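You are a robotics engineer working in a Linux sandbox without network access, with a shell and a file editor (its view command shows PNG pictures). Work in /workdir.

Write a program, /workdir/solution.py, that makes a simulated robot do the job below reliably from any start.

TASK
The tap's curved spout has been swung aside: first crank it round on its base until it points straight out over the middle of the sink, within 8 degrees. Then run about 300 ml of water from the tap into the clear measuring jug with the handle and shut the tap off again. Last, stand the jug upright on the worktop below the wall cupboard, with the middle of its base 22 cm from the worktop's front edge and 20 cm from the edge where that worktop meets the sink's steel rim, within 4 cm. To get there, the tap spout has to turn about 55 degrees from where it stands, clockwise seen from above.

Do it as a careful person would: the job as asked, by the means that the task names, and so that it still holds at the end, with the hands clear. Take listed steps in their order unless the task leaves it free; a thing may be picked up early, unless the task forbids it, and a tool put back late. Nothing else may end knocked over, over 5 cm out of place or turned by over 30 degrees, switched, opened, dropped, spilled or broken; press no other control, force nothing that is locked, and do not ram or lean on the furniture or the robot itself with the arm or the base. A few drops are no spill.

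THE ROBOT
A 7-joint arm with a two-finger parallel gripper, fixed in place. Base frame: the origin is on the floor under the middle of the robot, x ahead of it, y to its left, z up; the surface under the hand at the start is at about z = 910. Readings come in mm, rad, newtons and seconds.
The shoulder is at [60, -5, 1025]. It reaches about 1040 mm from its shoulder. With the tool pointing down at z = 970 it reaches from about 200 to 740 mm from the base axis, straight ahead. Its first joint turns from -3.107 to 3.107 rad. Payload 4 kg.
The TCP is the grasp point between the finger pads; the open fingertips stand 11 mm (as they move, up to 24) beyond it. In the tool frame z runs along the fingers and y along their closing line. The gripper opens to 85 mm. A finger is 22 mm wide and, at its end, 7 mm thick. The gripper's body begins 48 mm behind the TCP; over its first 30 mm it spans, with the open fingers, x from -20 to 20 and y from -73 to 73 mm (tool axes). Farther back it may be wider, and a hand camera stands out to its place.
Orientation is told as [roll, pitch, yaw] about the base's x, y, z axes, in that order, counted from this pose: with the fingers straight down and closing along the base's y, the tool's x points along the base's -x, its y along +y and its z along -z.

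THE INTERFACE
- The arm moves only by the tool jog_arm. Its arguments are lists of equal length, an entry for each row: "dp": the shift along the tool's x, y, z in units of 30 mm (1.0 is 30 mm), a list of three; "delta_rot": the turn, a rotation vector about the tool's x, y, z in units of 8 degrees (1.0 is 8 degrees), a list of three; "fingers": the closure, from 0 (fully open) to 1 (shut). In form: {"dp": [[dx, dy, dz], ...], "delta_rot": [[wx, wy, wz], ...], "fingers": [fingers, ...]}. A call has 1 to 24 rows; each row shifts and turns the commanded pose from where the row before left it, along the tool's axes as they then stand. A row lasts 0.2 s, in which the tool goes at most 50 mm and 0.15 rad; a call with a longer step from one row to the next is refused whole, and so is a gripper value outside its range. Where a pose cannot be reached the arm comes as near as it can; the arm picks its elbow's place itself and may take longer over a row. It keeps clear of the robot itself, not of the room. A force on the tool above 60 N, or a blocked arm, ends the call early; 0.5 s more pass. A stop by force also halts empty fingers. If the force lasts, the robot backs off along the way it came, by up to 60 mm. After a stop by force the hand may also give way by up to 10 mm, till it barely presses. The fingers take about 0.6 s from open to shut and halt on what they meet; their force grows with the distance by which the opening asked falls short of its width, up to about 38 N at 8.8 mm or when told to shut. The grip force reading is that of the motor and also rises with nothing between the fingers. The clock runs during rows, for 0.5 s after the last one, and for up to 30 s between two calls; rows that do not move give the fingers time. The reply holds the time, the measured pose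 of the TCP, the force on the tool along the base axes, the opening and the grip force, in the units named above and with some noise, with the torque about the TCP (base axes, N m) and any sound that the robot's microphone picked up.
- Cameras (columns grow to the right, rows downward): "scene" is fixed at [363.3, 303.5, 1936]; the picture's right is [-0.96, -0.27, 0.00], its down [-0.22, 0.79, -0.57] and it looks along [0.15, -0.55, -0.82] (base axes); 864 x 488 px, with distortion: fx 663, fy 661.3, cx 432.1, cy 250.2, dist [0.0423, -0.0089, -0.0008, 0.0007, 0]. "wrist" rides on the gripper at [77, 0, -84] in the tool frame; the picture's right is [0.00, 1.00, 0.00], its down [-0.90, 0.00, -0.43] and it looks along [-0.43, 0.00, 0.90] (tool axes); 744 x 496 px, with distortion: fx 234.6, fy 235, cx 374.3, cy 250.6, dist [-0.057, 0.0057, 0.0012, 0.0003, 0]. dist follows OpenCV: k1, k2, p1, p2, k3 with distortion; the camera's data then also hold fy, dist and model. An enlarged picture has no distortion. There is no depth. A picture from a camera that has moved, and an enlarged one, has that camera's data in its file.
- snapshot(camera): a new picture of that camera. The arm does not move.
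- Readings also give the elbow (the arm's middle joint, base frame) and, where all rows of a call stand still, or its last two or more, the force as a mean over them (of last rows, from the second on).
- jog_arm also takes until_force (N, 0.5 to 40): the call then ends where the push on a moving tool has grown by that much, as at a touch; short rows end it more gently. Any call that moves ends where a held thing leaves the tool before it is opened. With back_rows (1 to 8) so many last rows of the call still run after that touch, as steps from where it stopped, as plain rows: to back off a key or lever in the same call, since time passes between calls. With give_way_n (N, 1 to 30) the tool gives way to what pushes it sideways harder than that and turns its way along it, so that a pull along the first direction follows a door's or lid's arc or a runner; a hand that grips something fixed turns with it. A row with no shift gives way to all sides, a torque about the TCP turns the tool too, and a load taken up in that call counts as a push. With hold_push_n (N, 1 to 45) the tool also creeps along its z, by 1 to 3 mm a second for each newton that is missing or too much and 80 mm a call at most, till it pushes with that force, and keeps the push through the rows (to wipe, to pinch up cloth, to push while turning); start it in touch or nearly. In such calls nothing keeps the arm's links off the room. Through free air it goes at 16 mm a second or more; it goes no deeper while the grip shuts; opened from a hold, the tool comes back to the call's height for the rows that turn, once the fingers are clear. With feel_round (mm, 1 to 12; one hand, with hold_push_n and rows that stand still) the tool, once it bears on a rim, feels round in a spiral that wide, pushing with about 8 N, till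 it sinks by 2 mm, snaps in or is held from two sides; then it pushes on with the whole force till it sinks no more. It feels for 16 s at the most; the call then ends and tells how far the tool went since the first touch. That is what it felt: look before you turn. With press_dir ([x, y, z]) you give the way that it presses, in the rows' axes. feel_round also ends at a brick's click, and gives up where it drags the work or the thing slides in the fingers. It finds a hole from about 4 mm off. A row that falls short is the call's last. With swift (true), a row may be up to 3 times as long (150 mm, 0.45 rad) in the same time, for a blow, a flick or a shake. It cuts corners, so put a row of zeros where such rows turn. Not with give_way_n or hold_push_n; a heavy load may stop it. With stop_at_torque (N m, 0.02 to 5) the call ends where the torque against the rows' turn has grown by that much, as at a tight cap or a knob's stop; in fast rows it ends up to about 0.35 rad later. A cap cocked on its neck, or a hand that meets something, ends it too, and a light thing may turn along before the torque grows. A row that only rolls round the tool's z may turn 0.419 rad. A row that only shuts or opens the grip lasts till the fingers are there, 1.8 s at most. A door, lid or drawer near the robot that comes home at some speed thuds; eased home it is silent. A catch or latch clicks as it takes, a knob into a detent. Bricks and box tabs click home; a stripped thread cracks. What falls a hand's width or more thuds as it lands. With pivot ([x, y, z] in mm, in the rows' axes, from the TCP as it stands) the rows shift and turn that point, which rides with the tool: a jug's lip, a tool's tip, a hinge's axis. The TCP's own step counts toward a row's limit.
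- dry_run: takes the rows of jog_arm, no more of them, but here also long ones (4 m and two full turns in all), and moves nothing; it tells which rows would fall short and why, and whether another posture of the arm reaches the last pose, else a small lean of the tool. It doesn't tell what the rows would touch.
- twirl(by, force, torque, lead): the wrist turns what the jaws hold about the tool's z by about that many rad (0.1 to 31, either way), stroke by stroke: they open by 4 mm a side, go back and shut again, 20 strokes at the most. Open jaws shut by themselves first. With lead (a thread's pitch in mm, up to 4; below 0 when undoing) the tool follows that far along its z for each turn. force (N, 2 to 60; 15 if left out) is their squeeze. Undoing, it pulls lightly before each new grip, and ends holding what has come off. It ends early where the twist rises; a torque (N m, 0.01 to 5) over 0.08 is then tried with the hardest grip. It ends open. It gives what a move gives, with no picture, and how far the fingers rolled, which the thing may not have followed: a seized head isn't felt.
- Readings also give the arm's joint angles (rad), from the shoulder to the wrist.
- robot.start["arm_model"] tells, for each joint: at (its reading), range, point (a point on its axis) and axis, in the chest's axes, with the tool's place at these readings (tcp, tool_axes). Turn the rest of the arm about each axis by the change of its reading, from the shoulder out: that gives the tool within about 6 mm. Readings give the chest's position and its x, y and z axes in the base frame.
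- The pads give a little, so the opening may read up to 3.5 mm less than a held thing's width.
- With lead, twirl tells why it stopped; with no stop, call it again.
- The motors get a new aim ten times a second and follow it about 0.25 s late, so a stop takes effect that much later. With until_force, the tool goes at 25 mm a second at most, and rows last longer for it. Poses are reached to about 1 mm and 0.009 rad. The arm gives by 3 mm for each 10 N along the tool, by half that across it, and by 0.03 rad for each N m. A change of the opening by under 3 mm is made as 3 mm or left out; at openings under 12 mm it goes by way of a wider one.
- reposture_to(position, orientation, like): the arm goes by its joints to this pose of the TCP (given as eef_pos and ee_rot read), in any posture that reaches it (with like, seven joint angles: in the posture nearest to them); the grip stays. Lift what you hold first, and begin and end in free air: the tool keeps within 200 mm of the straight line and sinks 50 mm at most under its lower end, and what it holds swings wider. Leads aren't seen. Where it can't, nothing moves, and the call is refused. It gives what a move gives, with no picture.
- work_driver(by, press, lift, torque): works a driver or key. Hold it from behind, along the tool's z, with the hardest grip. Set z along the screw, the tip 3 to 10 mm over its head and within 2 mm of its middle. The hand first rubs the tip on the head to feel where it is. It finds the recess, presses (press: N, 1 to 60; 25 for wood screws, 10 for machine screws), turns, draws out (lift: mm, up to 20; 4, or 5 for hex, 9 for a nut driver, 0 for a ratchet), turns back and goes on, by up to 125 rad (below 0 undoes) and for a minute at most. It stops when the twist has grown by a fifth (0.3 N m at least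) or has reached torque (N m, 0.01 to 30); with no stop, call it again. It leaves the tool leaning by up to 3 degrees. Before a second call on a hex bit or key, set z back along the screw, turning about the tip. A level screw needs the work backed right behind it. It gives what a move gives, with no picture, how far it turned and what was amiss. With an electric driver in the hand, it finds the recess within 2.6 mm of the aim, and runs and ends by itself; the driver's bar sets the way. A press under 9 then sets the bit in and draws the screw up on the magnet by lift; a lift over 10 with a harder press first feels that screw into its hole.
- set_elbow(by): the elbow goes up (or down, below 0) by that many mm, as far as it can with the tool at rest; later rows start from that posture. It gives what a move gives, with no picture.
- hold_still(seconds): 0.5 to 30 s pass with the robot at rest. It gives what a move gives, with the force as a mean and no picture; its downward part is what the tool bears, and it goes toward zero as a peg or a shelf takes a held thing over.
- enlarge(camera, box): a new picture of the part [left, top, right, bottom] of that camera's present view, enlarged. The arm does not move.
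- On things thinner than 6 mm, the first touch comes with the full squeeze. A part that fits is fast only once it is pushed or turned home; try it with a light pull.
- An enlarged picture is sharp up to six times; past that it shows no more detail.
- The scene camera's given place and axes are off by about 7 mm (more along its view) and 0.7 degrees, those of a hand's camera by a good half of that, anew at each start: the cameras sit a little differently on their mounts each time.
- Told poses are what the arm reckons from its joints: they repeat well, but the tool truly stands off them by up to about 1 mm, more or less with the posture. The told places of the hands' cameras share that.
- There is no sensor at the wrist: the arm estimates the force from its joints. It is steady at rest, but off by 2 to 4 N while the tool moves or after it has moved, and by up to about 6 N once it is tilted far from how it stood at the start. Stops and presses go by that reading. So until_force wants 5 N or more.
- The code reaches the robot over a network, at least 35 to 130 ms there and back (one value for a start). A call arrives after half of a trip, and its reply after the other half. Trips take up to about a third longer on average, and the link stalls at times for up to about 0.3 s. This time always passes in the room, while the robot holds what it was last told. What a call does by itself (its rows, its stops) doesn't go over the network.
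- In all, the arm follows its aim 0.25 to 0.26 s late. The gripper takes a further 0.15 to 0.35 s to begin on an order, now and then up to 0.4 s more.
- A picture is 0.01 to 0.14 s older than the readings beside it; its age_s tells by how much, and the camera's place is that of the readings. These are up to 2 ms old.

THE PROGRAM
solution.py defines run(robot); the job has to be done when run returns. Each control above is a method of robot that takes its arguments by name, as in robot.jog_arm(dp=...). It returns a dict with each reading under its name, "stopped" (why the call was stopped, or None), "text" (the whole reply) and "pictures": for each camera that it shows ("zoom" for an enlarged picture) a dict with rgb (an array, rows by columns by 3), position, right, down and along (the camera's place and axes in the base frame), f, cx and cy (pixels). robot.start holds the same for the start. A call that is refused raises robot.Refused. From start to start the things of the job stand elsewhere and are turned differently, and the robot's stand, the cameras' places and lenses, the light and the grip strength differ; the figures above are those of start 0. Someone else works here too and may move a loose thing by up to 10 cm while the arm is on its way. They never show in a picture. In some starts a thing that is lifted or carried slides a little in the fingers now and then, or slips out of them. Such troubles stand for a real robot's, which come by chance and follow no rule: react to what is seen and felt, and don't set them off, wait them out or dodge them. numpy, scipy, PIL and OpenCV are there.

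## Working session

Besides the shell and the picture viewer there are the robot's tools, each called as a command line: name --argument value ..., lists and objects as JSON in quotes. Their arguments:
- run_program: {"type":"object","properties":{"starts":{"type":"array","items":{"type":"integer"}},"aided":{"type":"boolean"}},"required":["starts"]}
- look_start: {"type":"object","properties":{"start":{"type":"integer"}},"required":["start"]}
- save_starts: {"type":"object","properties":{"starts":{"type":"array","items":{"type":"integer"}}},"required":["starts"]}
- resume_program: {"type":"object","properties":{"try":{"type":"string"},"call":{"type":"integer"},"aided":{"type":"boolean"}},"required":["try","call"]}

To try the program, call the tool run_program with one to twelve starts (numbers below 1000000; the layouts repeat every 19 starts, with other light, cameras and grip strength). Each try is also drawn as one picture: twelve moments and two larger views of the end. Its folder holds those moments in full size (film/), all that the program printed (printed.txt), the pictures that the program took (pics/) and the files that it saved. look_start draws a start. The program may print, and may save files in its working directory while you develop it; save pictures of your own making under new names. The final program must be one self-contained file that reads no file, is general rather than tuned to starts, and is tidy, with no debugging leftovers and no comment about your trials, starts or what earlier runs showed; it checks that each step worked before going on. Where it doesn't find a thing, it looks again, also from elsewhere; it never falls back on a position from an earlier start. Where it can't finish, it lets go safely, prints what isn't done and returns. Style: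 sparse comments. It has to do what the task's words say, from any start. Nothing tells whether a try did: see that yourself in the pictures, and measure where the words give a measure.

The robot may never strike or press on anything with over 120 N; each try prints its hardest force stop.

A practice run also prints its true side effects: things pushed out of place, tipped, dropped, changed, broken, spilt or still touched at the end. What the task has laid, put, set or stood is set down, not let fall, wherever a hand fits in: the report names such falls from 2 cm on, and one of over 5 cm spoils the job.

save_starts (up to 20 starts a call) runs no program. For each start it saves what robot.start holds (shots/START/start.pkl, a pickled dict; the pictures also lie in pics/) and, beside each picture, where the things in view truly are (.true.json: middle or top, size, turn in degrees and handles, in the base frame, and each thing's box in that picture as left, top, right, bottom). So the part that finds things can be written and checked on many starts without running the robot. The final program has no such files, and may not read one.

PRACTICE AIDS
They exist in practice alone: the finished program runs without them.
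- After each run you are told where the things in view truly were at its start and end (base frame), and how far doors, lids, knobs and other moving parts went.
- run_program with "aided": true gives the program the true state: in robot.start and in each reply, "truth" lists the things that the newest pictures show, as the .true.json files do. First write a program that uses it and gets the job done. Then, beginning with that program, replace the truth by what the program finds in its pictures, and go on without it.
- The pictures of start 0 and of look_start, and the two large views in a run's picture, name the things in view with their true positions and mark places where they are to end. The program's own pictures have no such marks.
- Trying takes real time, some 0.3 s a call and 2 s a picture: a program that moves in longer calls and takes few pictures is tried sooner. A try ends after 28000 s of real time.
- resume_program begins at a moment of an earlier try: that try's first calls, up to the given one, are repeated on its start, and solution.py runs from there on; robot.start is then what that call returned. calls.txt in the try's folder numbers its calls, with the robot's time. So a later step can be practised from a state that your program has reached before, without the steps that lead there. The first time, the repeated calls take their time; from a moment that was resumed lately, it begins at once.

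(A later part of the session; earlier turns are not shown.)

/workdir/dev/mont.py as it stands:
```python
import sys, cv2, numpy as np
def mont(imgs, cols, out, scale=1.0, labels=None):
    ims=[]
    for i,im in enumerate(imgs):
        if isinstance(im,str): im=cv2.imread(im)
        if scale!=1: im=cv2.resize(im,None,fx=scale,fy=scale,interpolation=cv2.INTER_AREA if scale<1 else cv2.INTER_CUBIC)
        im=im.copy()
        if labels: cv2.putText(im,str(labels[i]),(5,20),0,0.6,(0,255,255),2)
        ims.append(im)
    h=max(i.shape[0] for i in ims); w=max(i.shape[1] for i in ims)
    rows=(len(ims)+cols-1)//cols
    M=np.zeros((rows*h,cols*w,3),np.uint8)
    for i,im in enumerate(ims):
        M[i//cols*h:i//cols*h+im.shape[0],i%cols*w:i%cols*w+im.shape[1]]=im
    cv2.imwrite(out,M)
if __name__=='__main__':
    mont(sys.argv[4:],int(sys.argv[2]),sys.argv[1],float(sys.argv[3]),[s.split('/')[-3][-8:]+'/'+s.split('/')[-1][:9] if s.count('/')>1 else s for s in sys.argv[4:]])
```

View /workdir/view/a.png

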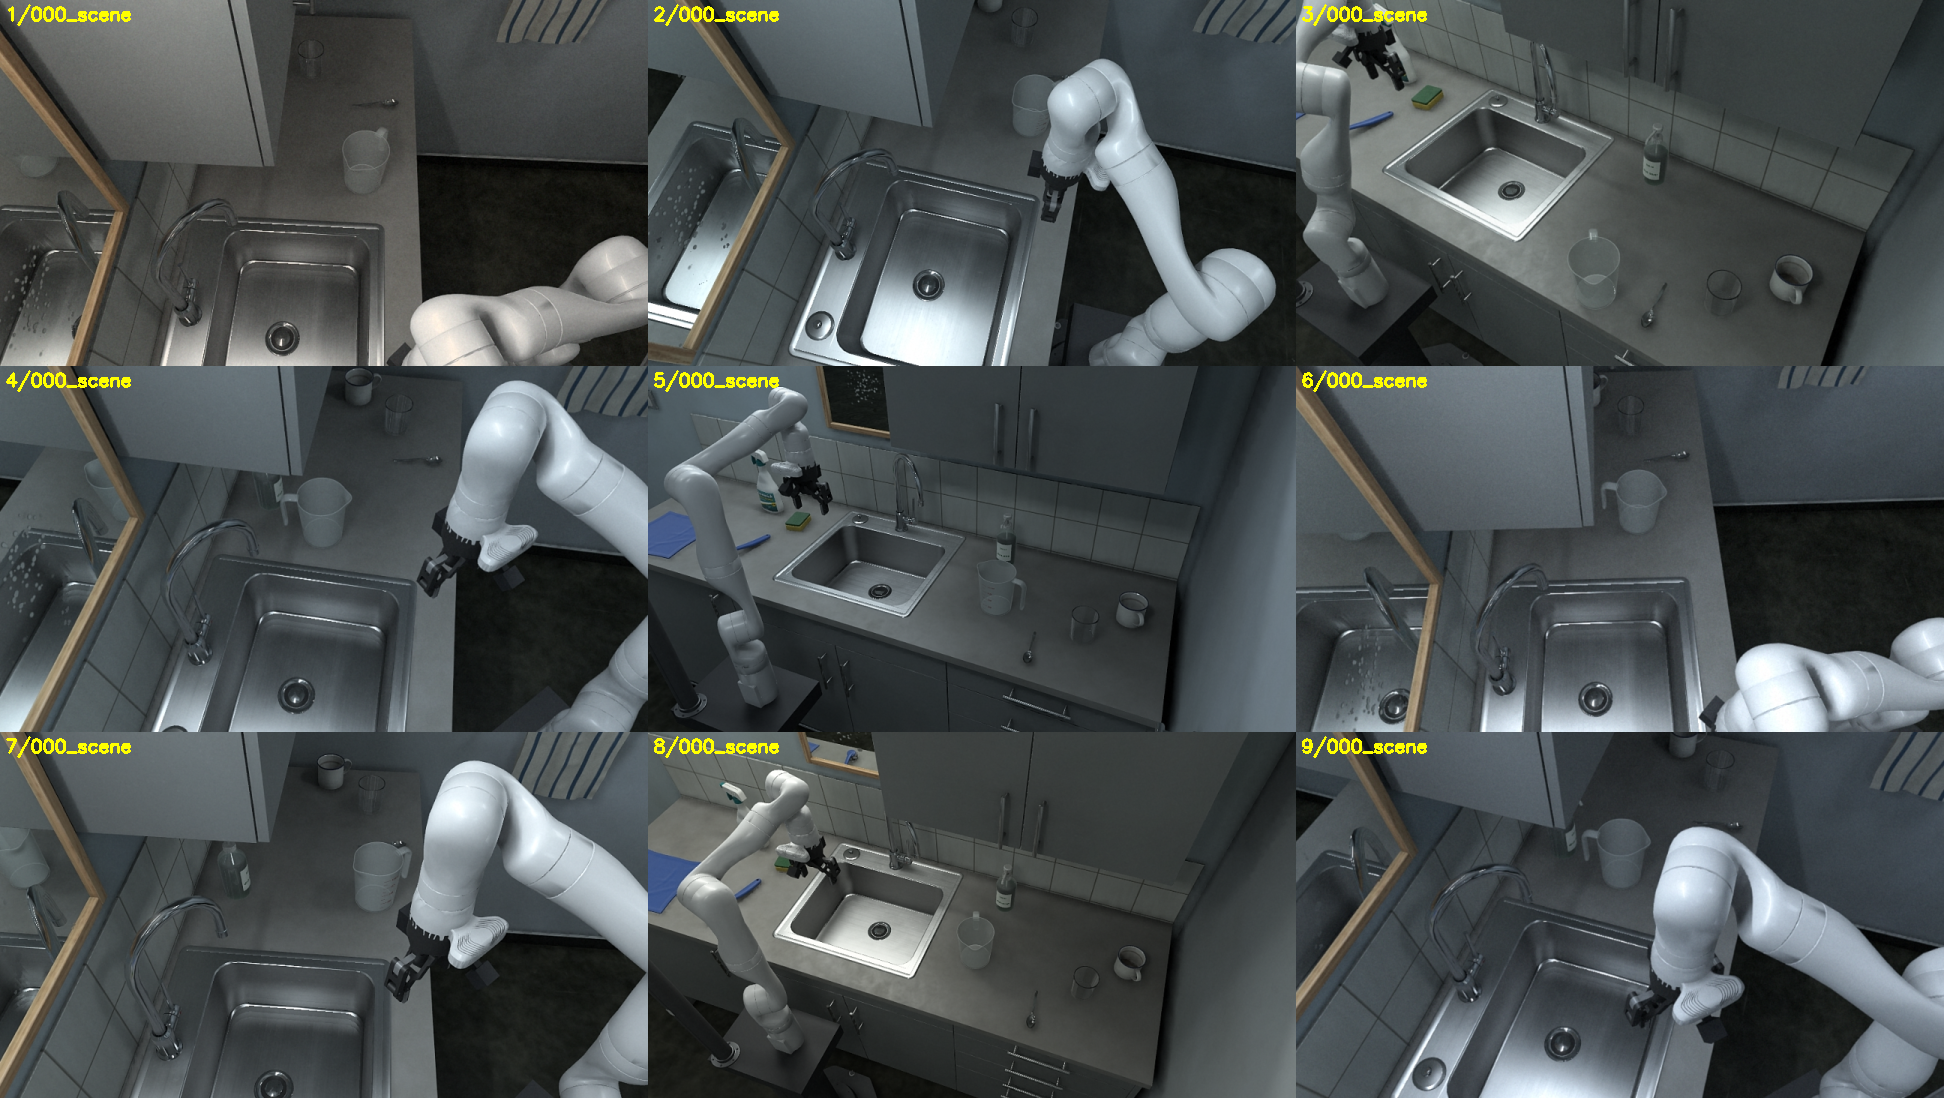

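View /workdir/view/b.png

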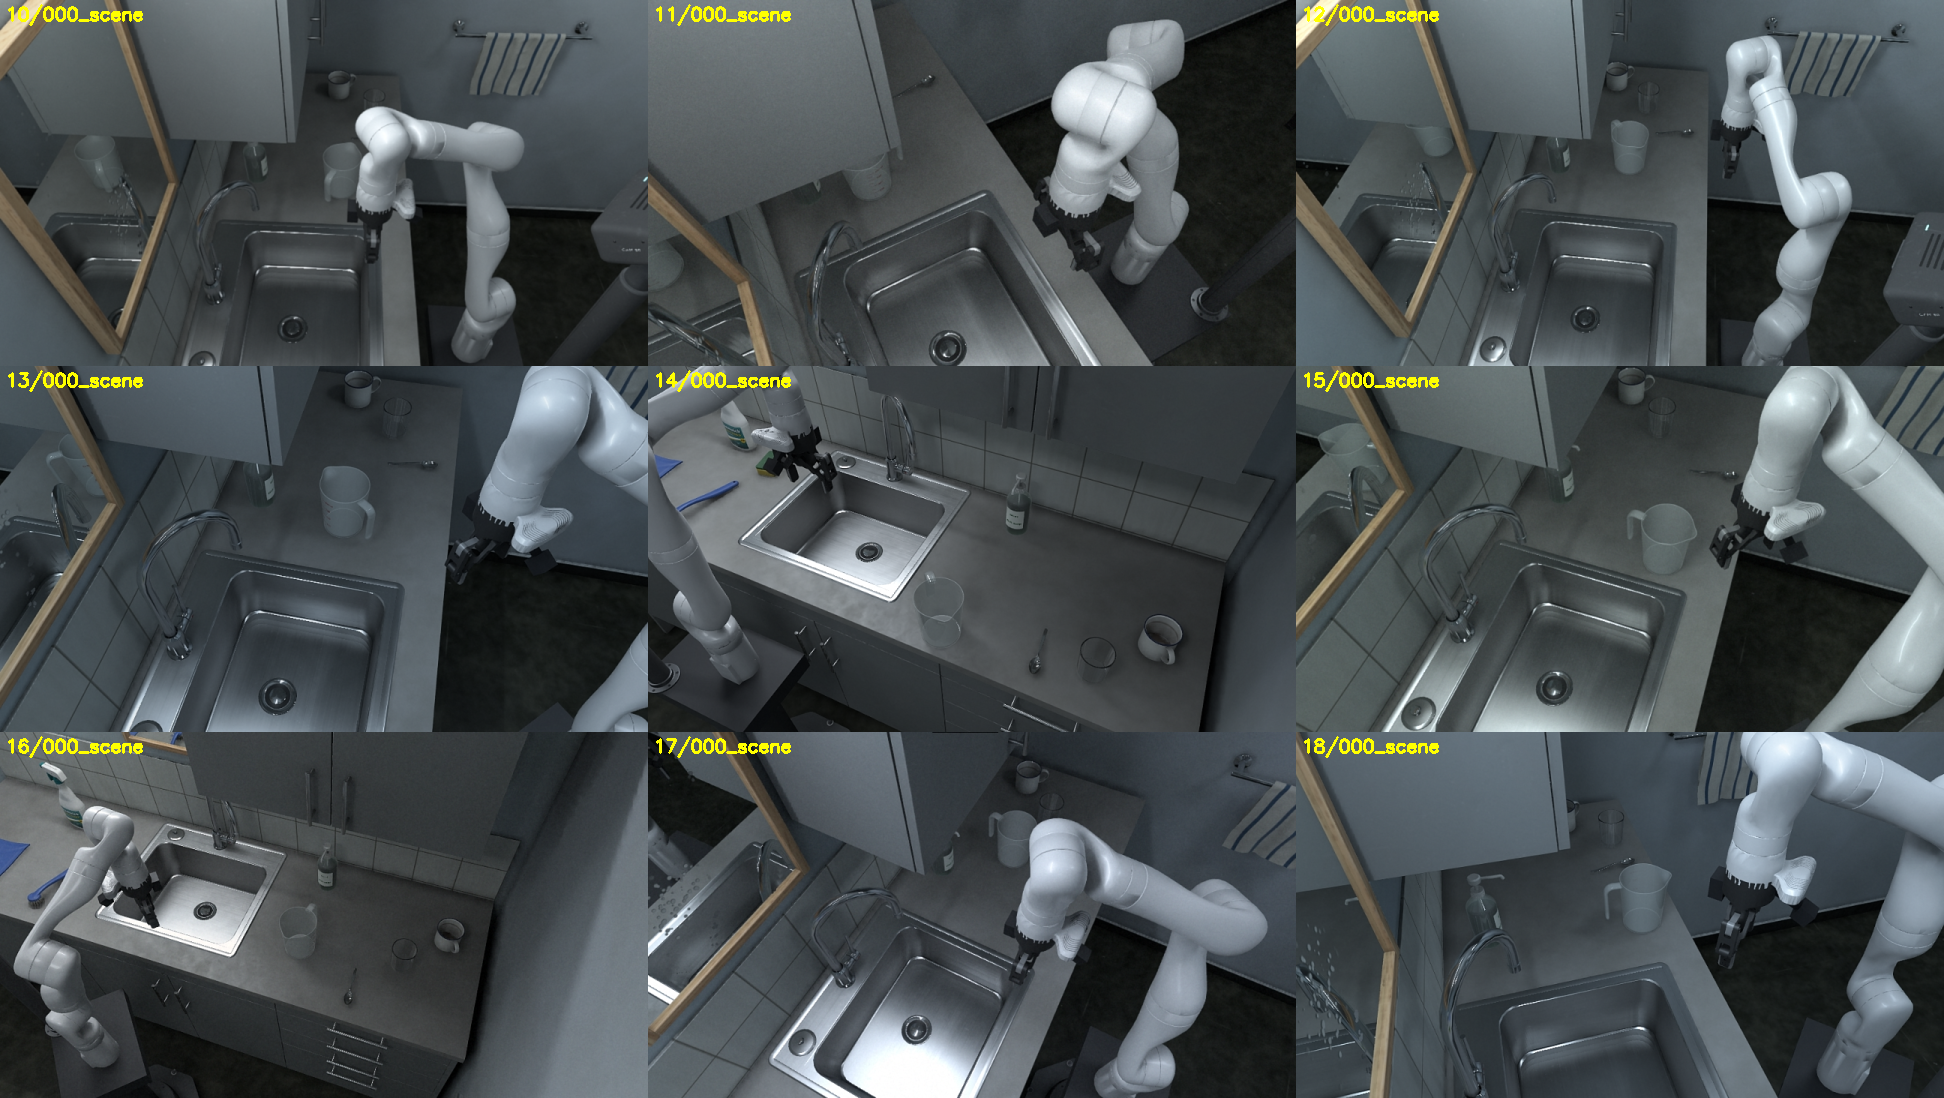

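View /workdir/view/c.png

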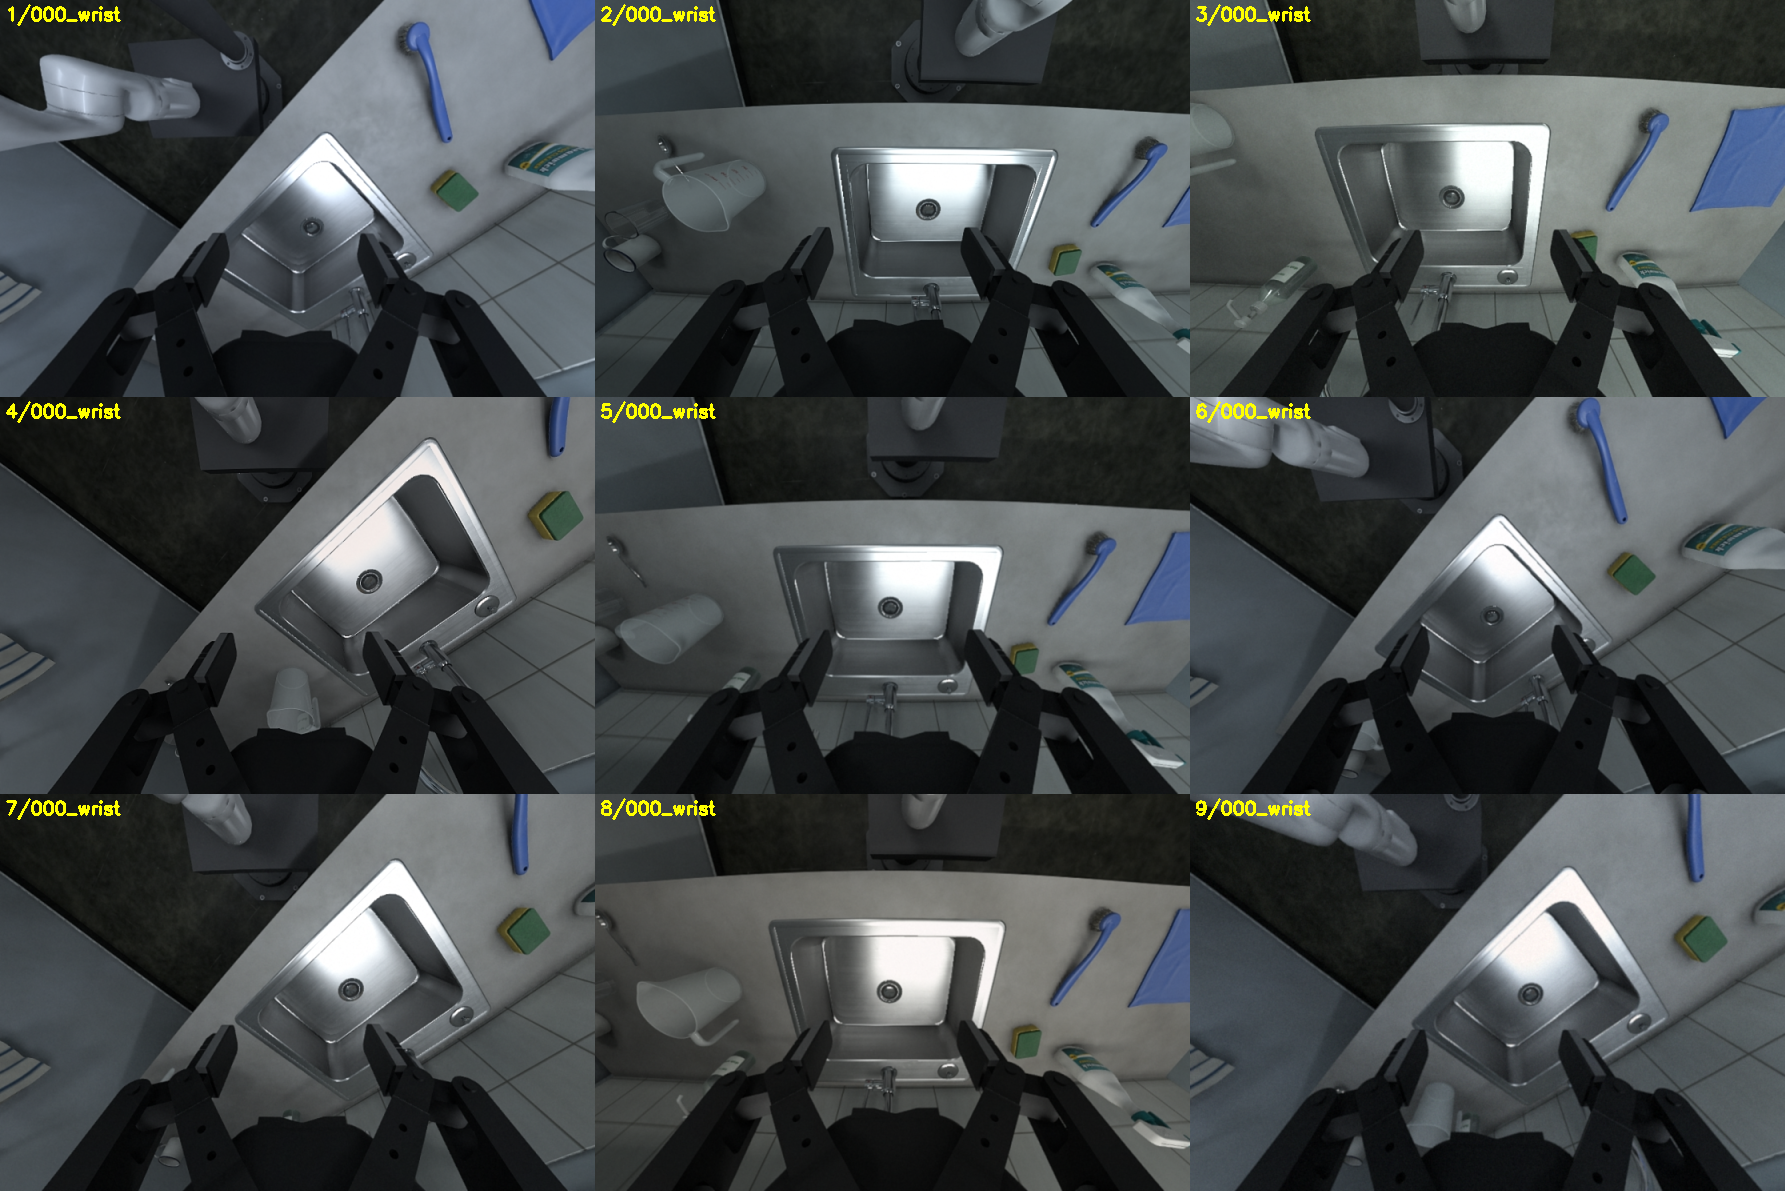

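```bash
cd /workdir; cat > dev/truth.py <<'E'
import json,pickle,numpy as np
def truth(i):
    T={}
    for c in ('wrist','scene'):
        for t in json.load(open(f'/workdir/shots/{i}/pics/000_{c}.true.json'))['things']: T[t['name']]=t
    p=np.array(T['tap spout']['pivot']); h=np.array(T['tap spout']['handles'][0])
    a=np.degrees(np.arctan2(*(h-p)[1::-1]))-55+180
    a=round(((a+180)%360-180)/5)*5
    return T,p[:2],np.radians(a)
if __name__=='__main__':
  for i in range(19):
    T,p,a=truth(i)
    R=np.array([[np.cos(a),np.sin(a)],[-np.sin(a),np.cos(a)]])
    j=T['measuring jug']; y=np.radians(j['yaw'])
    c=np.array(j['centre'][:2])-np.array([np.cos(y),np.sin(y)])*0
    d=pickle.load(open(f'/workdir/shots/{i}/start.pkl','rb'))
    print(i,round(np.degrees(a)),'base',(R@-p).round(),'jug',(R@(c-p)).round(),'yaw',(j['yaw']-round(np.degrees(a))+180)%360-180,'hand',(R@(np.array(d['eef_pos'][:2])-p)).round(),'hd',np.linalg.norm(np.array(j['handles'][0][:2])-c).round(),'dist',np.linalg.norm(c).round(),d['joint angles'], [k for k in T if k not in('tap spout','measuring jug','right sink unit worktop')])
E
python3 dev/truth.py
```

```text
0 0 base [-778.   80.] jug [-286. -345.] yaw -53.0 hand [-443.  -91.] hd 80.0 dist 650.0 [-0.082, 0.073, 0.546, 1.112, -0.04, 1.965, -2.529] []
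1 45 base [-828.   80.] jug [-407. -416.] yaw -120.0 hand [-469.  193.] hd 81.0 dist 651.0 [1.244, 0.152, 0.01, 1.012, -0.002, 1.977, 1.904] ['dish brush']
2 0 base [-778.   80.] jug [-396. -505.] yaw -137.0 hand [-458. -118.] hd 80.0 dist 699.0 [-0.394, 0.082, 0.304, 1.096, -0.026, 1.967, -2.452] []
3 0 base [-778.   80.] jug [-461. -518.] yaw 35.0 hand [-405.  131.] hd 80.0 dist 677.0 [2.14, -0.347, 1.386, 1.143, 0.384, 2.033, 2.553] []
4 45 base [-828.   80.] jug [-193. -374.] yaw 5.0 hand [-482.  -70.] hd 80.0 dist 781.0 [0.265, 0.08, -0.202, 1.098, 0.017, 1.963, 2.681] []
5 0 base [-828.   80.] jug [-294. -524.] yaw -100.0 hand [-456.   19.] hd 80.0 dist 806.0 [0.86, 0.08, 1.213, 1.143, -0.082, 1.967, -2.822] []
6 45 base [-878.  130.] jug [-318. -457.] yaw -14.0 hand [-424.  199.] hd 80.0 dist 811.0 [1.07, 0.358, 0.051, 0.733, -0.019, 2.049, 2.11] ['dish brush']
7 45 base [-828.  129.] jug [-426. -474.] yaw -143.0 hand [-472.    7.] hd 80.0 dist 725.0 [0.771, 0.073, 0.279, 1.103, -0.023, 1.967, 2.639] []
8 0 base [-778.   80.] jug [-288. -428.] yaw 18.0 hand [-407.   16.] hd 80.0 dist 706.0 [0.599, 0.063, 0.904, 1.136, -0.052, 1.963, -2.857] []
9 45 base [-828.   80.] jug [-211. -426.] yaw 2.0 hand [-453.   48.] hd 81.0 dist 798.0 [0.826, 0.103, 0.016, 1.073, -0.002, 1.967, 2.334] []
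10 0 base [-778.   30.] jug [-327. -409.] yaw 65.0 hand [-402.   36.] hd 81.0 dist 629.0 [2.018, -0.382, 1.33, 1.147, 0.424, 2.051, 2.641] []
11 0 base [-778.   30.] jug [-214. -419.] yaw -169.0 hand [-403.   65.] hd 80.0 dist 721.0 [2.112, -0.382, 1.339, 1.143, 0.421, 2.049, 2.555] []
12 0 base [-778.   80.] jug [-274. -512.] yaw -49.0 hand [-554. -222.] hd 80.0 dist 777.0 [-0.759, 0.126, 0.4, 1.051, -0.054, 1.974, -2.005] []
13 45 base [-878.   80.] jug [-290. -414.] yaw 141.0 hand [-552. -109.] hd 81.0 dist 768.0 [2.26, -0.278, 1.496, 1.14, 0.307, 2.004, 2.506] []
14 0 base [-778.   80.] jug [-469. -413.] yaw 43.0 hand [-442.  -90.] hd 81.0 dist 582.0 [-0.047, 0.075, 0.586, 1.114, -0.045, 1.967, -2.527] []
15 45 base [-828.   80.] jug [-360. -344.] yaw -10.0 hand [-545. -168.] hd 80.0 dist 632.0 [2.079, -0.38, 1.339, 1.145, 0.421, 2.051, 2.587] []
16 45 base [-878.   80.] jug [-326. -465.] yaw -12.0 hand [-569. -135.] hd 80.0 dist 775.0 [2.215, -0.38, 1.346, 1.143, 0.422, 2.051, 2.459] []
17 0 base [-828. -120.] jug [-218. -611.] yaw -12.0 hand [-452. -126.] hd 81.0 dist 783.0 [1.969, -0.367, 1.356, 1.145, 0.405, 2.042, 2.705] []
18 45 base [-828.   80.] jug [-431. -422.] yaw -2.0 hand [-458.    9.] hd 81.0 dist 640.0 [0.696, 0.091, 0.0, 1.084, 0.0, 1.967, 2.447] []
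```

look_start --start 14

```text
time_s: 0.0
eef_pos: [335.6, -169.7, 1255.2]
ee_rot: [0.0, 0.002, 0.0]
contact_force: [0.0, 0.0, 0.0]
torque: [0.0, 0.0, 0.0]
finger_gap: 85.2
gripper_force: 0.1
joint angles: [-0.047, 0.075, 0.586, 1.114, -0.045, 1.967, -2.527]
elbow: [94.9, -7.8, 1444.2]
chest position: [-0.1, 0.0, 1024.7]
chest axes: [[1.0, 0.0004, 0.0], [-0.0004, 1.0, 0.0], [0.0, 0.0, 1.0]]
pictures: runs/002_start14/pics/000_scene.png, runs/002_start14/pics/000_wrist.png
```

View /workdir/runs/002_start14/pics/000_scene.png

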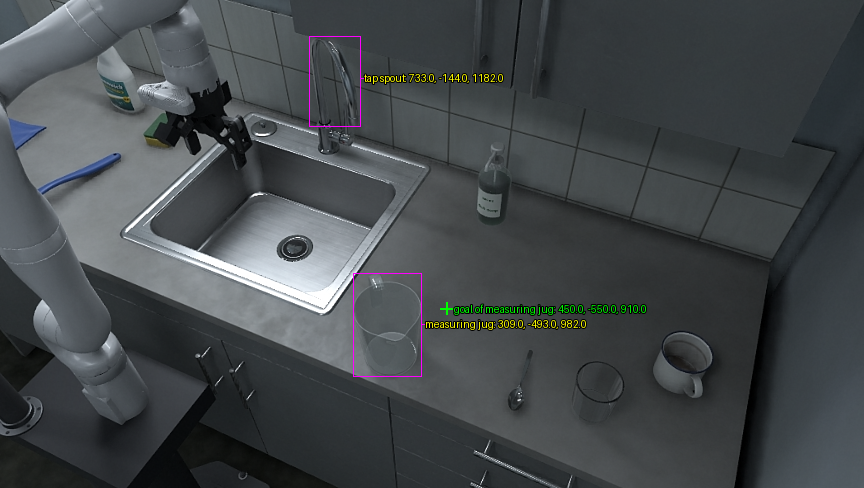

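```bash
cd /workdir; cat > dev/base.py <<'E'
import numpy as np, cv2, pickle
from scipy.spatial.transform import Rotation as Rot
R0=np.diag([-1.,1,-1])
def rot_of(rpy): return Rot.from_euler('xyz',rpy).as_matrix()@R0
def rpy_of(R): return Rot.from_matrix(R@R0).as_euler('xyz')
def Rz(a): return Rot.from_euler('z',a,degrees=True).as_matrix()
def Ry(a): return Rot.from_euler('y',a,degrees=True).as_matrix()
def Rx(a): return Rot.from_euler('x',a,degrees=True).as_matrix()
def tool(yaw,tilt,roll=0): return Rz(yaw)@Ry(-tilt)@R0@Rz(roll)
class Arm:
    def __init__(s,robot):
        s.r=robot; s.last=robot.start; s.f=0.0; s.log=[]
    @property
    def p(s): return np.array(s.last['eef_pos'],float)
    @property
    def R(s): return rot_of(s.last['ee_rot'])
    def rows(s,poses,step=40,ang=0.12):
        p,R=s.p,s.R; dp=[];dr=[]
        for q,Q in poses:
            q=np.array(q,float); w=Rot.from_matrix(R.T@Q).as_rotvec()
            n=max(1,int(np.ceil(max(np.linalg.norm(q-p)/step,np.linalg.norm(w)/ang))))
            d=(q-p)/n; W=Rot.from_rotvec(w/n).as_matrix()
            for i in range(n):
                dp.append((R.T@d/30).tolist()); dr.append((w/n/np.radians(8)).tolist()); R=R@W
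            p=q
        return dp,dr
    def go(s,*poses,step=40,ang=0.12,f=None,**kw):
        if f is not None: s.f=f
        dp,dr=s.rows(poses,step,ang)
        for i in range(0,len(dp),24):
            s.last=s.r.jog_arm(dp=dp[i:i+24],delta_rot=dr[i:i+24],fingers=[s.f]*len(dp[i:i+24]),**kw)
            if s.last['stopped']: print('STOPPED',s.last['stopped']); break
        q,Q=poses[-1]
        print('go',np.round(q),'err',(s.p-q).round(1),Rot.from_matrix(s.R.T@Q).as_rotvec().round(3),'F',s.last['contact_force'],'T',s.last['torque'],'gap',s.last['finger_gap'],'t',s.last['time_s'],s.last['joint angles'])
        return s.last
    def grip(s,f,n=1):
        s.f=f; s.last=s.r.jog_arm(dp=[[0,0,0]]*n,delta_rot=[[0,0,0]]*n,fingers=[f]*n)
        print('grip',f,s.last['finger_gap'],s.last['gripper_force'],s.last['contact_force'],s.last['eef_pos'],s.last['time_s']); return s.last
def project(c,P):
    P=np.asarray(P,float)-c['position']
    x,y,z=P@c['right'],P@c['down'],P@c['along']
    x=x/z;y=y/z
    if c.get('dist') is not None:
        k1,k2,p1,p2,k3=c['dist']; r=x*x+y*y; g=1+r*(k1+r*(k2+r*k3))
        x,y=x*g+2*p1*x*y+p2*(r+2*x*x),y*g+p1*(r+2*y*y)+2*p2*x*y
    return np.stack([c['cx']+c['f']*x,c['cy']+c.get('fy',c['f'])*y],-1)
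def zoom(robot,name,c,P,half):
    u=project(c,P); h=half*c['f']/((np.array(P)-c['position'])@c['along'])
    H,W=c['rgb'].shape[:2]
    box=[max(0,u[0]-h),max(0,u[1]-h),min(W,u[0]+h),min(H,u[1]+h)]
    return robot.enlarge(camera=name,box=[int(b) for b in box])['pictures']['zoom']
E
cat dev/base.py > solution.py; cat >> solution.py <<'E'
def run(robot):
    A=Arm(robot); S=robot.start['pictures']['scene']
    z=zoom(robot,'scene',S,[778,-100,980],80); print({k:(v.shape if k=='rgb' else v) for k,v in z.items()})
    zoom(robot,'scene',S,[730,-150,1130],180)
    zoom(robot,'scene',S,[492,-425,982],120)
    r=A.go(([400,-80,1256],tool(0,0))); print(r['text']); print(r.keys())
    A.go(([450,-80,1150],tool(0,50)))
    c=robot.snapshot(camera='wrist')['pictures']['wrist']
    zoom(robot,'wrist',c,[778,-100,980],100)
    A.go(([450,-80,1200],tool(0,0)))
    A.go(([450,-80,1200],tool(0,0,170)),ang=0.14)
    A.go(([520,-80,1080],tool(0,80,180)))
    c=robot.snapshot(camera='wrist')['pictures']['wrist']
    zoom(robot,'wrist',c,[778,-100,980],100)
    zoom(robot,'wrist',c,[730,-150,1130],180)
E
```

```text
(no output)
```

run_program --starts '[0]' --aided true

```text
start 0: the program ran to its end; ended at 10 s after 13 calls; force stops 0; side effects: none; picture: runs/003_start0/film.png
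truly, at the start (base frame, mm): tap spout middle [733.0, -144.0, 1182.0], turned to 55.0 degrees (shut 0.0, open 60.0); measuring jug middle [492.0, -425.0, 982.0], turned -53.0 degrees; right sink unit worktop top [538.0, -752.0, 910.0], turned -90.0 degrees
truly, at the end (base frame, mm): tap spout middle [733.0, -144.0, 1182.0], turned to 55.0 degrees (shut 0.0, open 60.0); measuring jug middle [492.0, -425.0, 982.0], turned -53.0 degrees; tap lever middle [778.0, -140.0, 982.0], turned to -0.0 degrees (shut 0.0, open 40.0)
truly, parts that move: tap spout turns from 0 (shut) to 60 (open) degrees: 55 at the start, 55 to 55 on the way, 55 at the end; tap lever turns from 0 (shut) to 40 (open) degrees: -0 at the start, -0 to -0 on the way, -0 at the end
{'position': array([ 363.3,  303.5, 1936. ]), 'right': array([-0.9641, -0.2655,  0.    ]), 'down': array([-0.218 ,  0.7918, -0.5706]), 'along': array([ 0.1515, -0.5501, -0.8212]), 'f': 3255.3, 'cx': 1325.0, 'cy': -165.9, 'age_s': 0.137, 'rgb': (486, 864, 3)}
go [ 400  -80 1256] err [-0.4  0.5  0.3] [-0.005 -0.002  0.   ] F [-1.5, -0.1, 1.9] T [-0.28, -0.18, -0.03] gap 85.3 t 1.5 [0.101, 0.141, 0.428, 1.031, -0.058, 1.979, -2.841]
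time_s: 1.5
eef_pos: [399.6, -79.5, 1256.3]
ee_rot: [-0.005, 0.002, 0.0]
contact_force: [-1.5, -0.1, 1.9]
torque: [-0.28, -0.18, -0.03]
finger_gap: 85.3
gripper_force: 0.1
joint angles: [0.101, 0.141, 0.428, 1.031, -0.058, 1.979, -2.841]
elbow: [122.1, -0.2, 1441.0]
joints allow a turn about the tool's z of: [0.175, -5.934]
chest position: [-0.0, -0.2, 1024.5]
chest axes: [[1.0, 0.0, 0.0], [0.0, 1.0, 0.0], [0.0, 0.0, 1.0]]
dict_keys(['stopped', 'text', 'time_s', 'eef_pos', 'ee_rot', 'contact_force', 'torque', 'finger_gap', 'gripper_force', 'joint angles', 'elbow', "joints allow a turn about the tool's z of", 'chest position', 'chest axes', 'truth', 'pictures'])
go [ 450  -80 1150] err [1.  0.4 0.7] [ 0.002  0.003 -0.003] F [-0.1, 1.0, 0.5] T [-0.28, -0.06, -0.1] gap 85.3 t 3.7 [0.075, -0.363, 0.356, 2.142, -0.243, 0.511, -2.669]
go [ 450  -80 1200] err [-0.7  0.5 -0.1] [ 0.004  0.002 -0.002] F [-2.3, 2.0, 1.9] T [-0.43, -0.36, 0.03] gap 85.3 t 6.1 [-0.024, 0.216, 0.258, 1.122, -0.061, 1.81, -2.882]
go [ 450  -80 1200] err [-0.6 -0.2 -1.5] [7.000e-03 1.000e-03 2.162e+00] F [-1.2, -0.4, 2.1] T [0.05, -0.14, 0.09] gap 85.3 t 8.8 [0.632, 0.611, 1.824, 1.154, -0.681, 2.047, -3.06]
go [ 520  -80 1080] err [-70.7  -0.4 116. ] [-1.551  0.665  1.859] F [-1.4, -1.6, 2.7] T [0.14, -0.23, 0.01] gap 85.3 t 9.6 [0.63, 0.611, 1.826, 1.166, -0.689, 2.044, -3.07]
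```

```bash
cd /workdir; ls runs/003_start0 runs/003_start0/pics; cat runs/003_start0/calls.txt | cut -c1-200; python3 dev/mont.py view/a.png 2 1 runs/003_start0/pics/*zoom.png
```

```text
runs/003_start0:
calls.txt
film
film.png
pics
printed.txt
solution.py

runs/003_start0/pics:
000_scene.json
000_scene.png
000_wrist.json
000_wrist.png
001_zoom.json
001_zoom.png
002_zoom.json
002_zoom.png
003_zoom.json
003_zoom.png
006_wrist.json
006_wrist.png
007_zoom.json
007_zoom.png
012_wrist.json
012_wrist.png
013_zoom.json
013_zoom.png
014_zoom.json
014_zoom.png
1 0.1 s enlarge
2 0.2 s enlarge
3 0.3 s enlarge
4 1.5 s jog_arm
5 3.7 s jog_arm
6 3.8 s snapshot
7 3.9 s enlarge
8 6.1 s jog_arm
9 8.8 s jog_arm
10 9.6 s jog_arm
11 9.7 s snapshot
12 9.8 s enlarge
13 9.9 s enlarge
```

View /workdir/view/a.png

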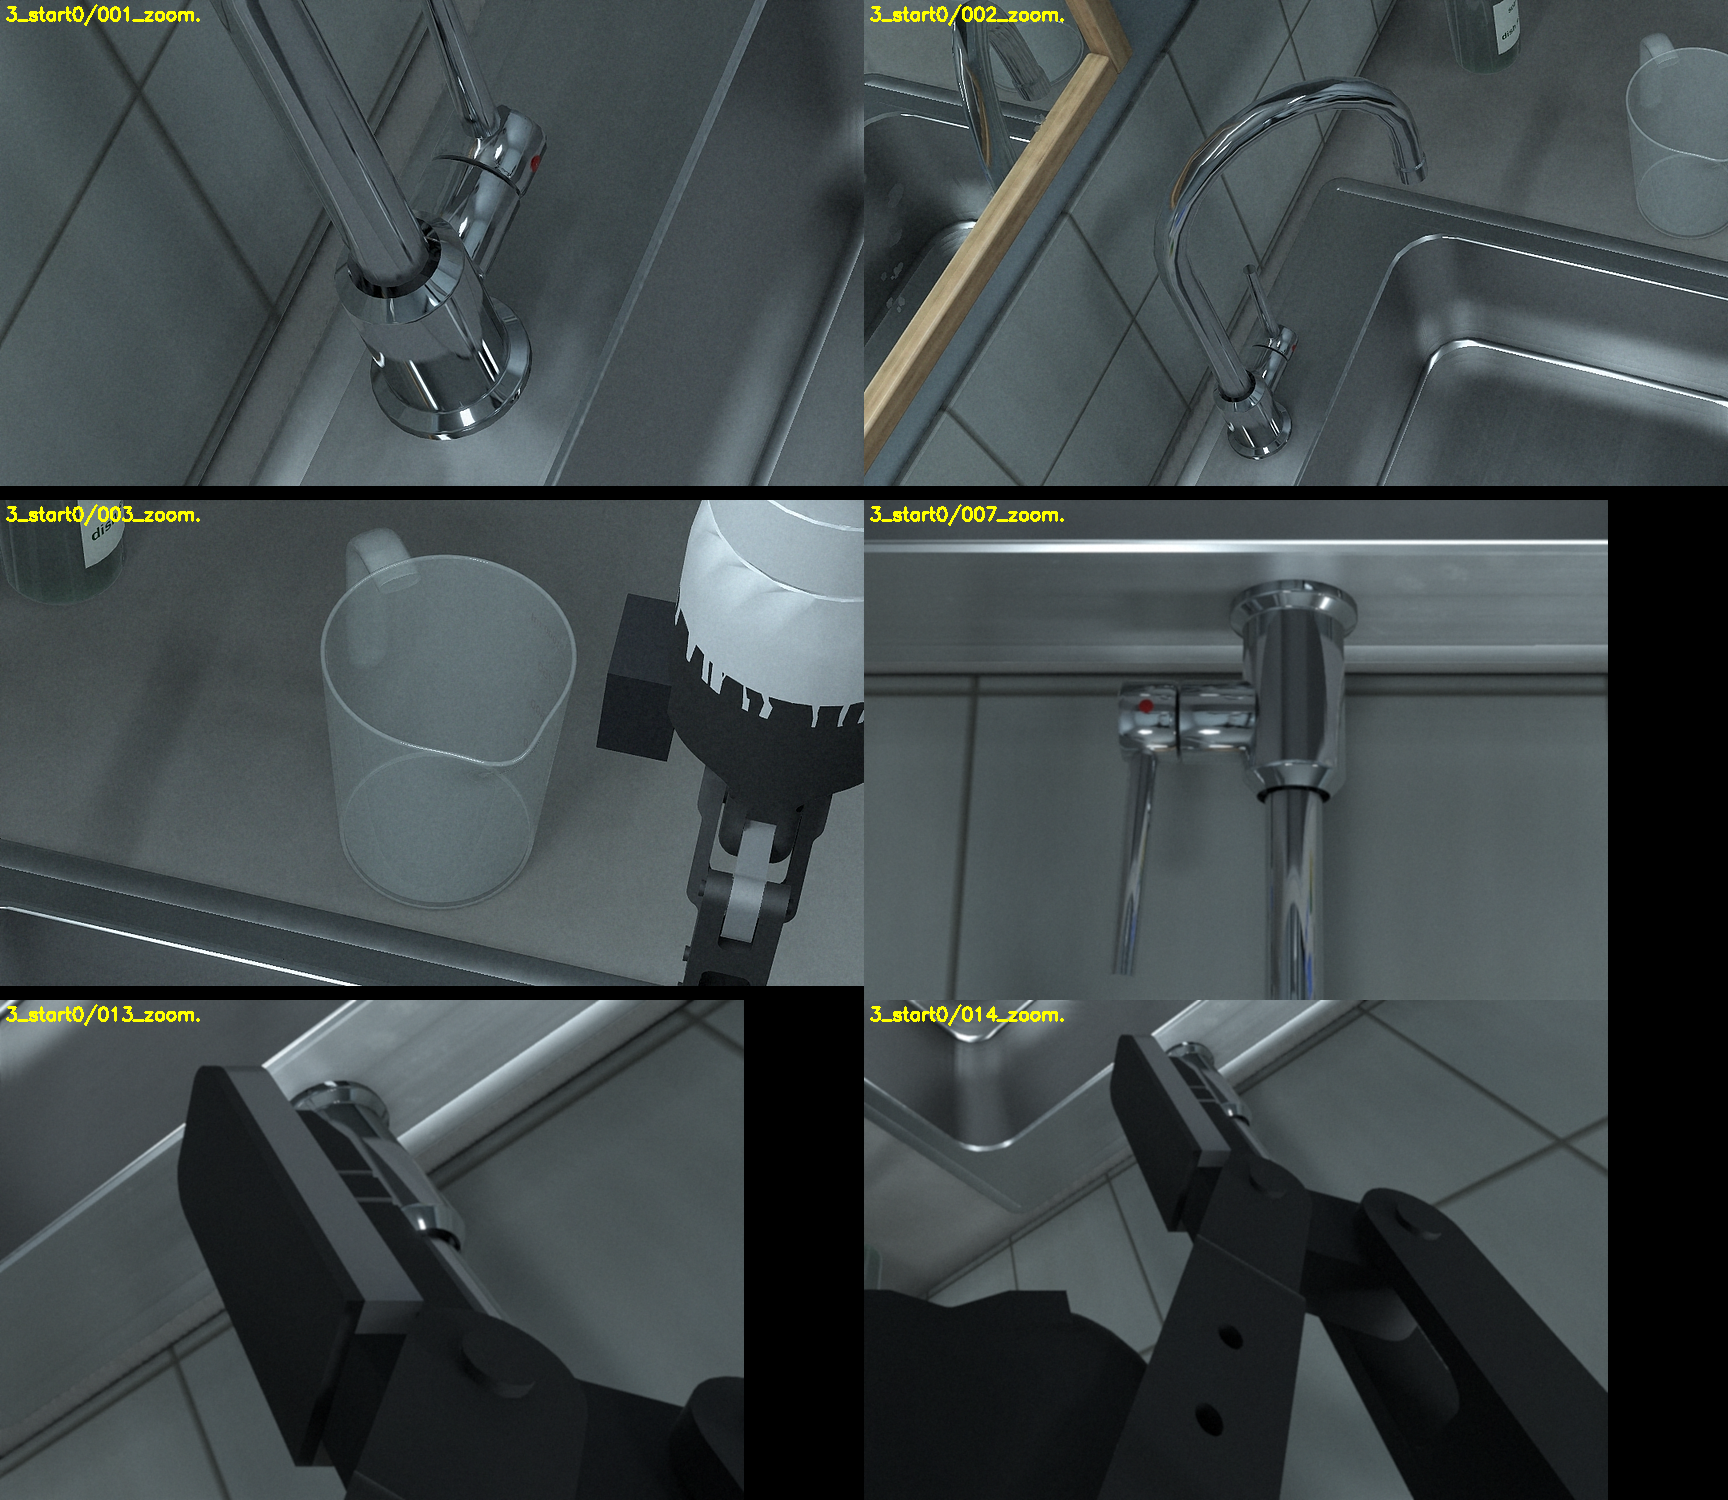

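```bash
cd /workdir; cat dev/base.py > solution.py; cat >> solution.py <<'E'
def run(robot):
    A=Arm(robot); S=robot.start['pictures']['scene']
    shots=[]
    def snap(*zs):
        r=robot.snapshot(camera='wrist'); c=r['pictures']['wrist']; shots.append(c)
        for P,h in zs: shots.append(zoom(robot,'wrist',c,P,h))
        return r
    A.go(([450,-80,1150],tool(0,50)))
    r=snap(); print(r['truth'])
    A.go(([450,-80,1200],tool(0,75)))
    snap(([730,-150,1200],160))
    A.go(([520,100,1150],tool(-45,65)))
    snap(([778,-120,1000],100),([730,-150,1200],160))
    A.go(([450,-80,1250],tool(-20,10)))
    snap(([560,-80,750],150))
    A.go(([400,-250,1200],tool(-60,30)))
    snap(([492,-425,982],110))
    A.go(([350,-330,1130],tool(-30,45)))
    snap(([492,-425,982],110))
    A.go(([470,-400,1160],tool(-45,0)))
    snap(([492,-425,1000],110))
    A.go(([350,-500,1200],tool(-20,75)))
    snap()
    A.go(([350,-500,1200],tool(-20,20)))
    snap()
    pickle.dump(shots,open('shots.pkl','wb'))
E
```

```text
(no output)
```

run_program --starts '[0]' --aided true

```text
start 0: the program ran to its end; ended at 25 s after 25 calls; force stops 0; side effects: none; picture: runs/004_start0/film.png
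truly, at the start (base frame, mm): tap spout middle [733.0, -144.0, 1182.0], turned to 55.0 degrees (shut 0.0, open 60.0); measuring jug middle [492.0, -425.0, 982.0], turned -53.0 degrees; right sink unit worktop top [538.0, -752.0, 910.0], turned -90.0 degrees
truly, at the end (base frame, mm): tap spout middle [733.0, -144.0, 1182.0], turned to 55.0 degrees (shut 0.0, open 60.0); measuring jug middle [492.0, -425.0, 982.0], turned -53.0 degrees; right sink unit worktop top [538.0, -752.0, 910.0], turned -90.0 degrees; teaspoon middle [348.0, -750.0, 917.0], turned -175.0 degrees; soap pump middle [719.0, -540.0, 1104.0], slid to -0.0 (shut 0.0, open 13.0); soap pump collar middle [728.0, -540.0, 997.0], turned 90.0 degrees; soap pump bottle middle [728.0, -540.0, 991.0], turned 90.0 degrees
truly, parts that move: tap spout turns from 0 (shut) to 60 (open) degrees: 55 at the start, 55 to 55 on the way, 55 at the end; tap lever turns from 0 (shut) to 40 (open) degrees: -0 at the start, -0 to -0 on the way, -0 at the end; soap pump slides from 0 (shut) to 13 (open) mm: -0 at the start, -0 to -0 on the way, -0 at the end
go [ 450  -80 1150] err [-0.1  0.2  0.2] [ 0.003 -0.002 -0.   ] F [1.0, -0.8, 2.8] T [-0.13, 0.38, 0.08] gap 85.3 t 2.2 [-0.03, -0.349, 0.297, 2.138, -0.342, 0.534, -2.564]
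[{'name': 'tap spout', 'centre': [733.0, -144.0, 1182.0], 'handles': [[669.0, -236.0, 1146.0]], 'moves': 'turns', 'axis': [0.0, 0.0, 1.0], 'pivot': [778.0, -80.0, 1002.0], 'now': 55.0, 'shut_open': [0.0, 60.0]}, {'name': 'measuring jug', 'centre': [492.0, -425.0, 982.0], 'size': [173.0, 120.0, 145.0], 'yaw': -53.0, 'tilt': 0, 'foot_top_z': [910.0, 1055.0], 'handles': [[540.0, -489.0, 990.0]]}, {'name': 'right sink unit worktop', 'top': [538.0, -752.0, 910.0], 'size': [747.0, 596.0], 'yaw': -90.0}, {'name': 'tap lever', 'centre': [778.0, -140.0, 982.0], 'handles': [[778.0, -145.0, 1048.0]], 'moves': 'turns', 'axis': [0.0, -1.0, 0.0], 'pivot': [778.0, -126.0, 962.0], 'now': -0.0, 'shut_open': [0.0, 40.0]}, {'name': 'plug', 'centre': [772.0, 110.0, 926.0], 'size': [68.0, 68.0, 27.0], 'yaw': -90.0, 'tilt': 0, 'foot_top_z': [912.0, 939.0], 'handles': [[772.0, 110.0, 935.0]]}]
go [ 450  -80 1200] err [-0.4  0.1 -0.5] [-0.002  0.003 -0.001] F [1.5, 0.4, -0.6] T [-0.24, -0.16, -0.11] gap 85.3 t 3.7 [0.442, -0.595, 0.56, 2.426, -0.51, -0.087, -2.332]
go [ 520  100 1150] err [ 0.1  0.3 -1. ] [-0.005 -0.004  0.001] F [-0.7, 1.7, 1.3] T [-0.25, 0.02, 0.15] gap 85.3 t 7.5 [0.199, 0.438, -0.915, 1.745, -1.787, -1.752, -2.149]
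go [ 450  -80 1250] err [ 0.5 -0.3  2.1] [0.003 0.008 0.006] F [-0.2, -0.6, 1.2] T [0.01, 0.08, -0.03] gap 85.3 t 10.7 [-0.881, 0.211, -0.967, 1.059, -2.894, -1.782, -0.33]
go [ 400 -250 1200] err [-1.   0.  -0.7] [-0.003 -0.004 -0.003] F [-1.1, -0.6, 0.8] T [0.18, -0.13, 0.01] gap 85.3 t 12.9 [-1.203, -0.059, -0.716, 1.541, -2.89, -1.21, -0.607]
go [ 350 -330 1130] err [ 0.1 -0.1  0.4] [-0.003 -0.001  0.008] F [1.6, -1.0, 1.4] T [0.05, 0.17, 0.03] gap 85.3 t 15.7 [0.161, -0.36, 0.948, 2.03, -3.049, -0.567, 0.295]
go [ 470 -400 1160] err [-0.7  0.   0.3] [ 0.003  0.    -0.004] F [-1.2, -1.5, 2.0] T [0.33, -0.22, -0.23] gap 85.3 t 18.9 [2.201, -0.799, 2.421, 0.36, -2.583, -2.053, -0.115]
go [ 350 -500 1200] err [ 0.  -0.3  1. ] [-0.     0.005  0.004] F [1.4, 0.6, 2.1] T [-0.14, 0.31, -0.04] gap 85.3 t 22.2 [0.74, -1.091, 1.262, 1.798, -2.426, -0.436, 0.321]
go [ 350 -500 1200] err [ 0.  -0.1  0. ] [ 0.001 -0.007  0.003] F [-3.0, 2.1, 0.1] T [-0.37, -0.6, -0.15] gap 85.3 t 24.9 [1.487, -0.737, 1.712, 0.771, -2.429, -1.738, 0.37]
```

```bash
cd /workdir; python3 dev/mont.py view/a.png 3 0.85 runs/004_start0/pics/0[0-9][1-9]_wrist.png runs/004_start0/pics/0[1-9]0_wrist.png;  python3 dev/mont.py view/b.png 3 0.85 runs/004_start0/pics/*zoom.png
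```

```text
[ WARN:0@0.157] global loadsave.cpp:275 findDecoder imread_('runs/004_start0/pics/0[1-9]0_wrist.png'): can't open/read file: check file path/integrity
Traceback (most recent call last):
  File "/workdir/dev/mont.py", line 17, in <module>
    mont(sys.argv[4:],int(sys.argv[2]),sys.argv[1],float(sys.argv[3]),[s.split('/')[-3][-8:]+'/'+s.split('/')[-1][:9] if s.count('/')>1 else s for s in sys.argv[4:]])
    ~~~~^^^^^^^^^^^^^^^^^^^^^^^^^^^^^^^^^^^^^^^^^^^^^^^^^^^^^^^^^^^^^^^^^^^^^^^^^^^^^^^^^^^^^^^^^^^^^^^^^^^^^^^^^^^^^^^^^^^^^^^^^^^^^^^^^^^^^^^^^^^^^^^^^^^^^^^^^^^^^^
  File "/workdir/dev/mont.py", line 6, in mont
    if scale!=1: im=cv2.resize(im,None,fx=scale,fy=scale,interpolation=cv2.INTER_AREA if scale<1 else cv2.INTER_CUBIC)
                    ~~~~~~~~~~^^^^^^^^^^^^^^^^^^^^^^^^^^^^^^^^^^^^^^^^^^^^^^^^^^^^^^^^^^^^^^^^^^^^^^^^^^^^^^^^^^^^^^^^
cv2.error: OpenCV(4.12.0) /io/opencv/modules/imgproc/src/resize.cpp:4208: error: (-215:Assertion failed) !ssize.empty() in function 'resize'
```

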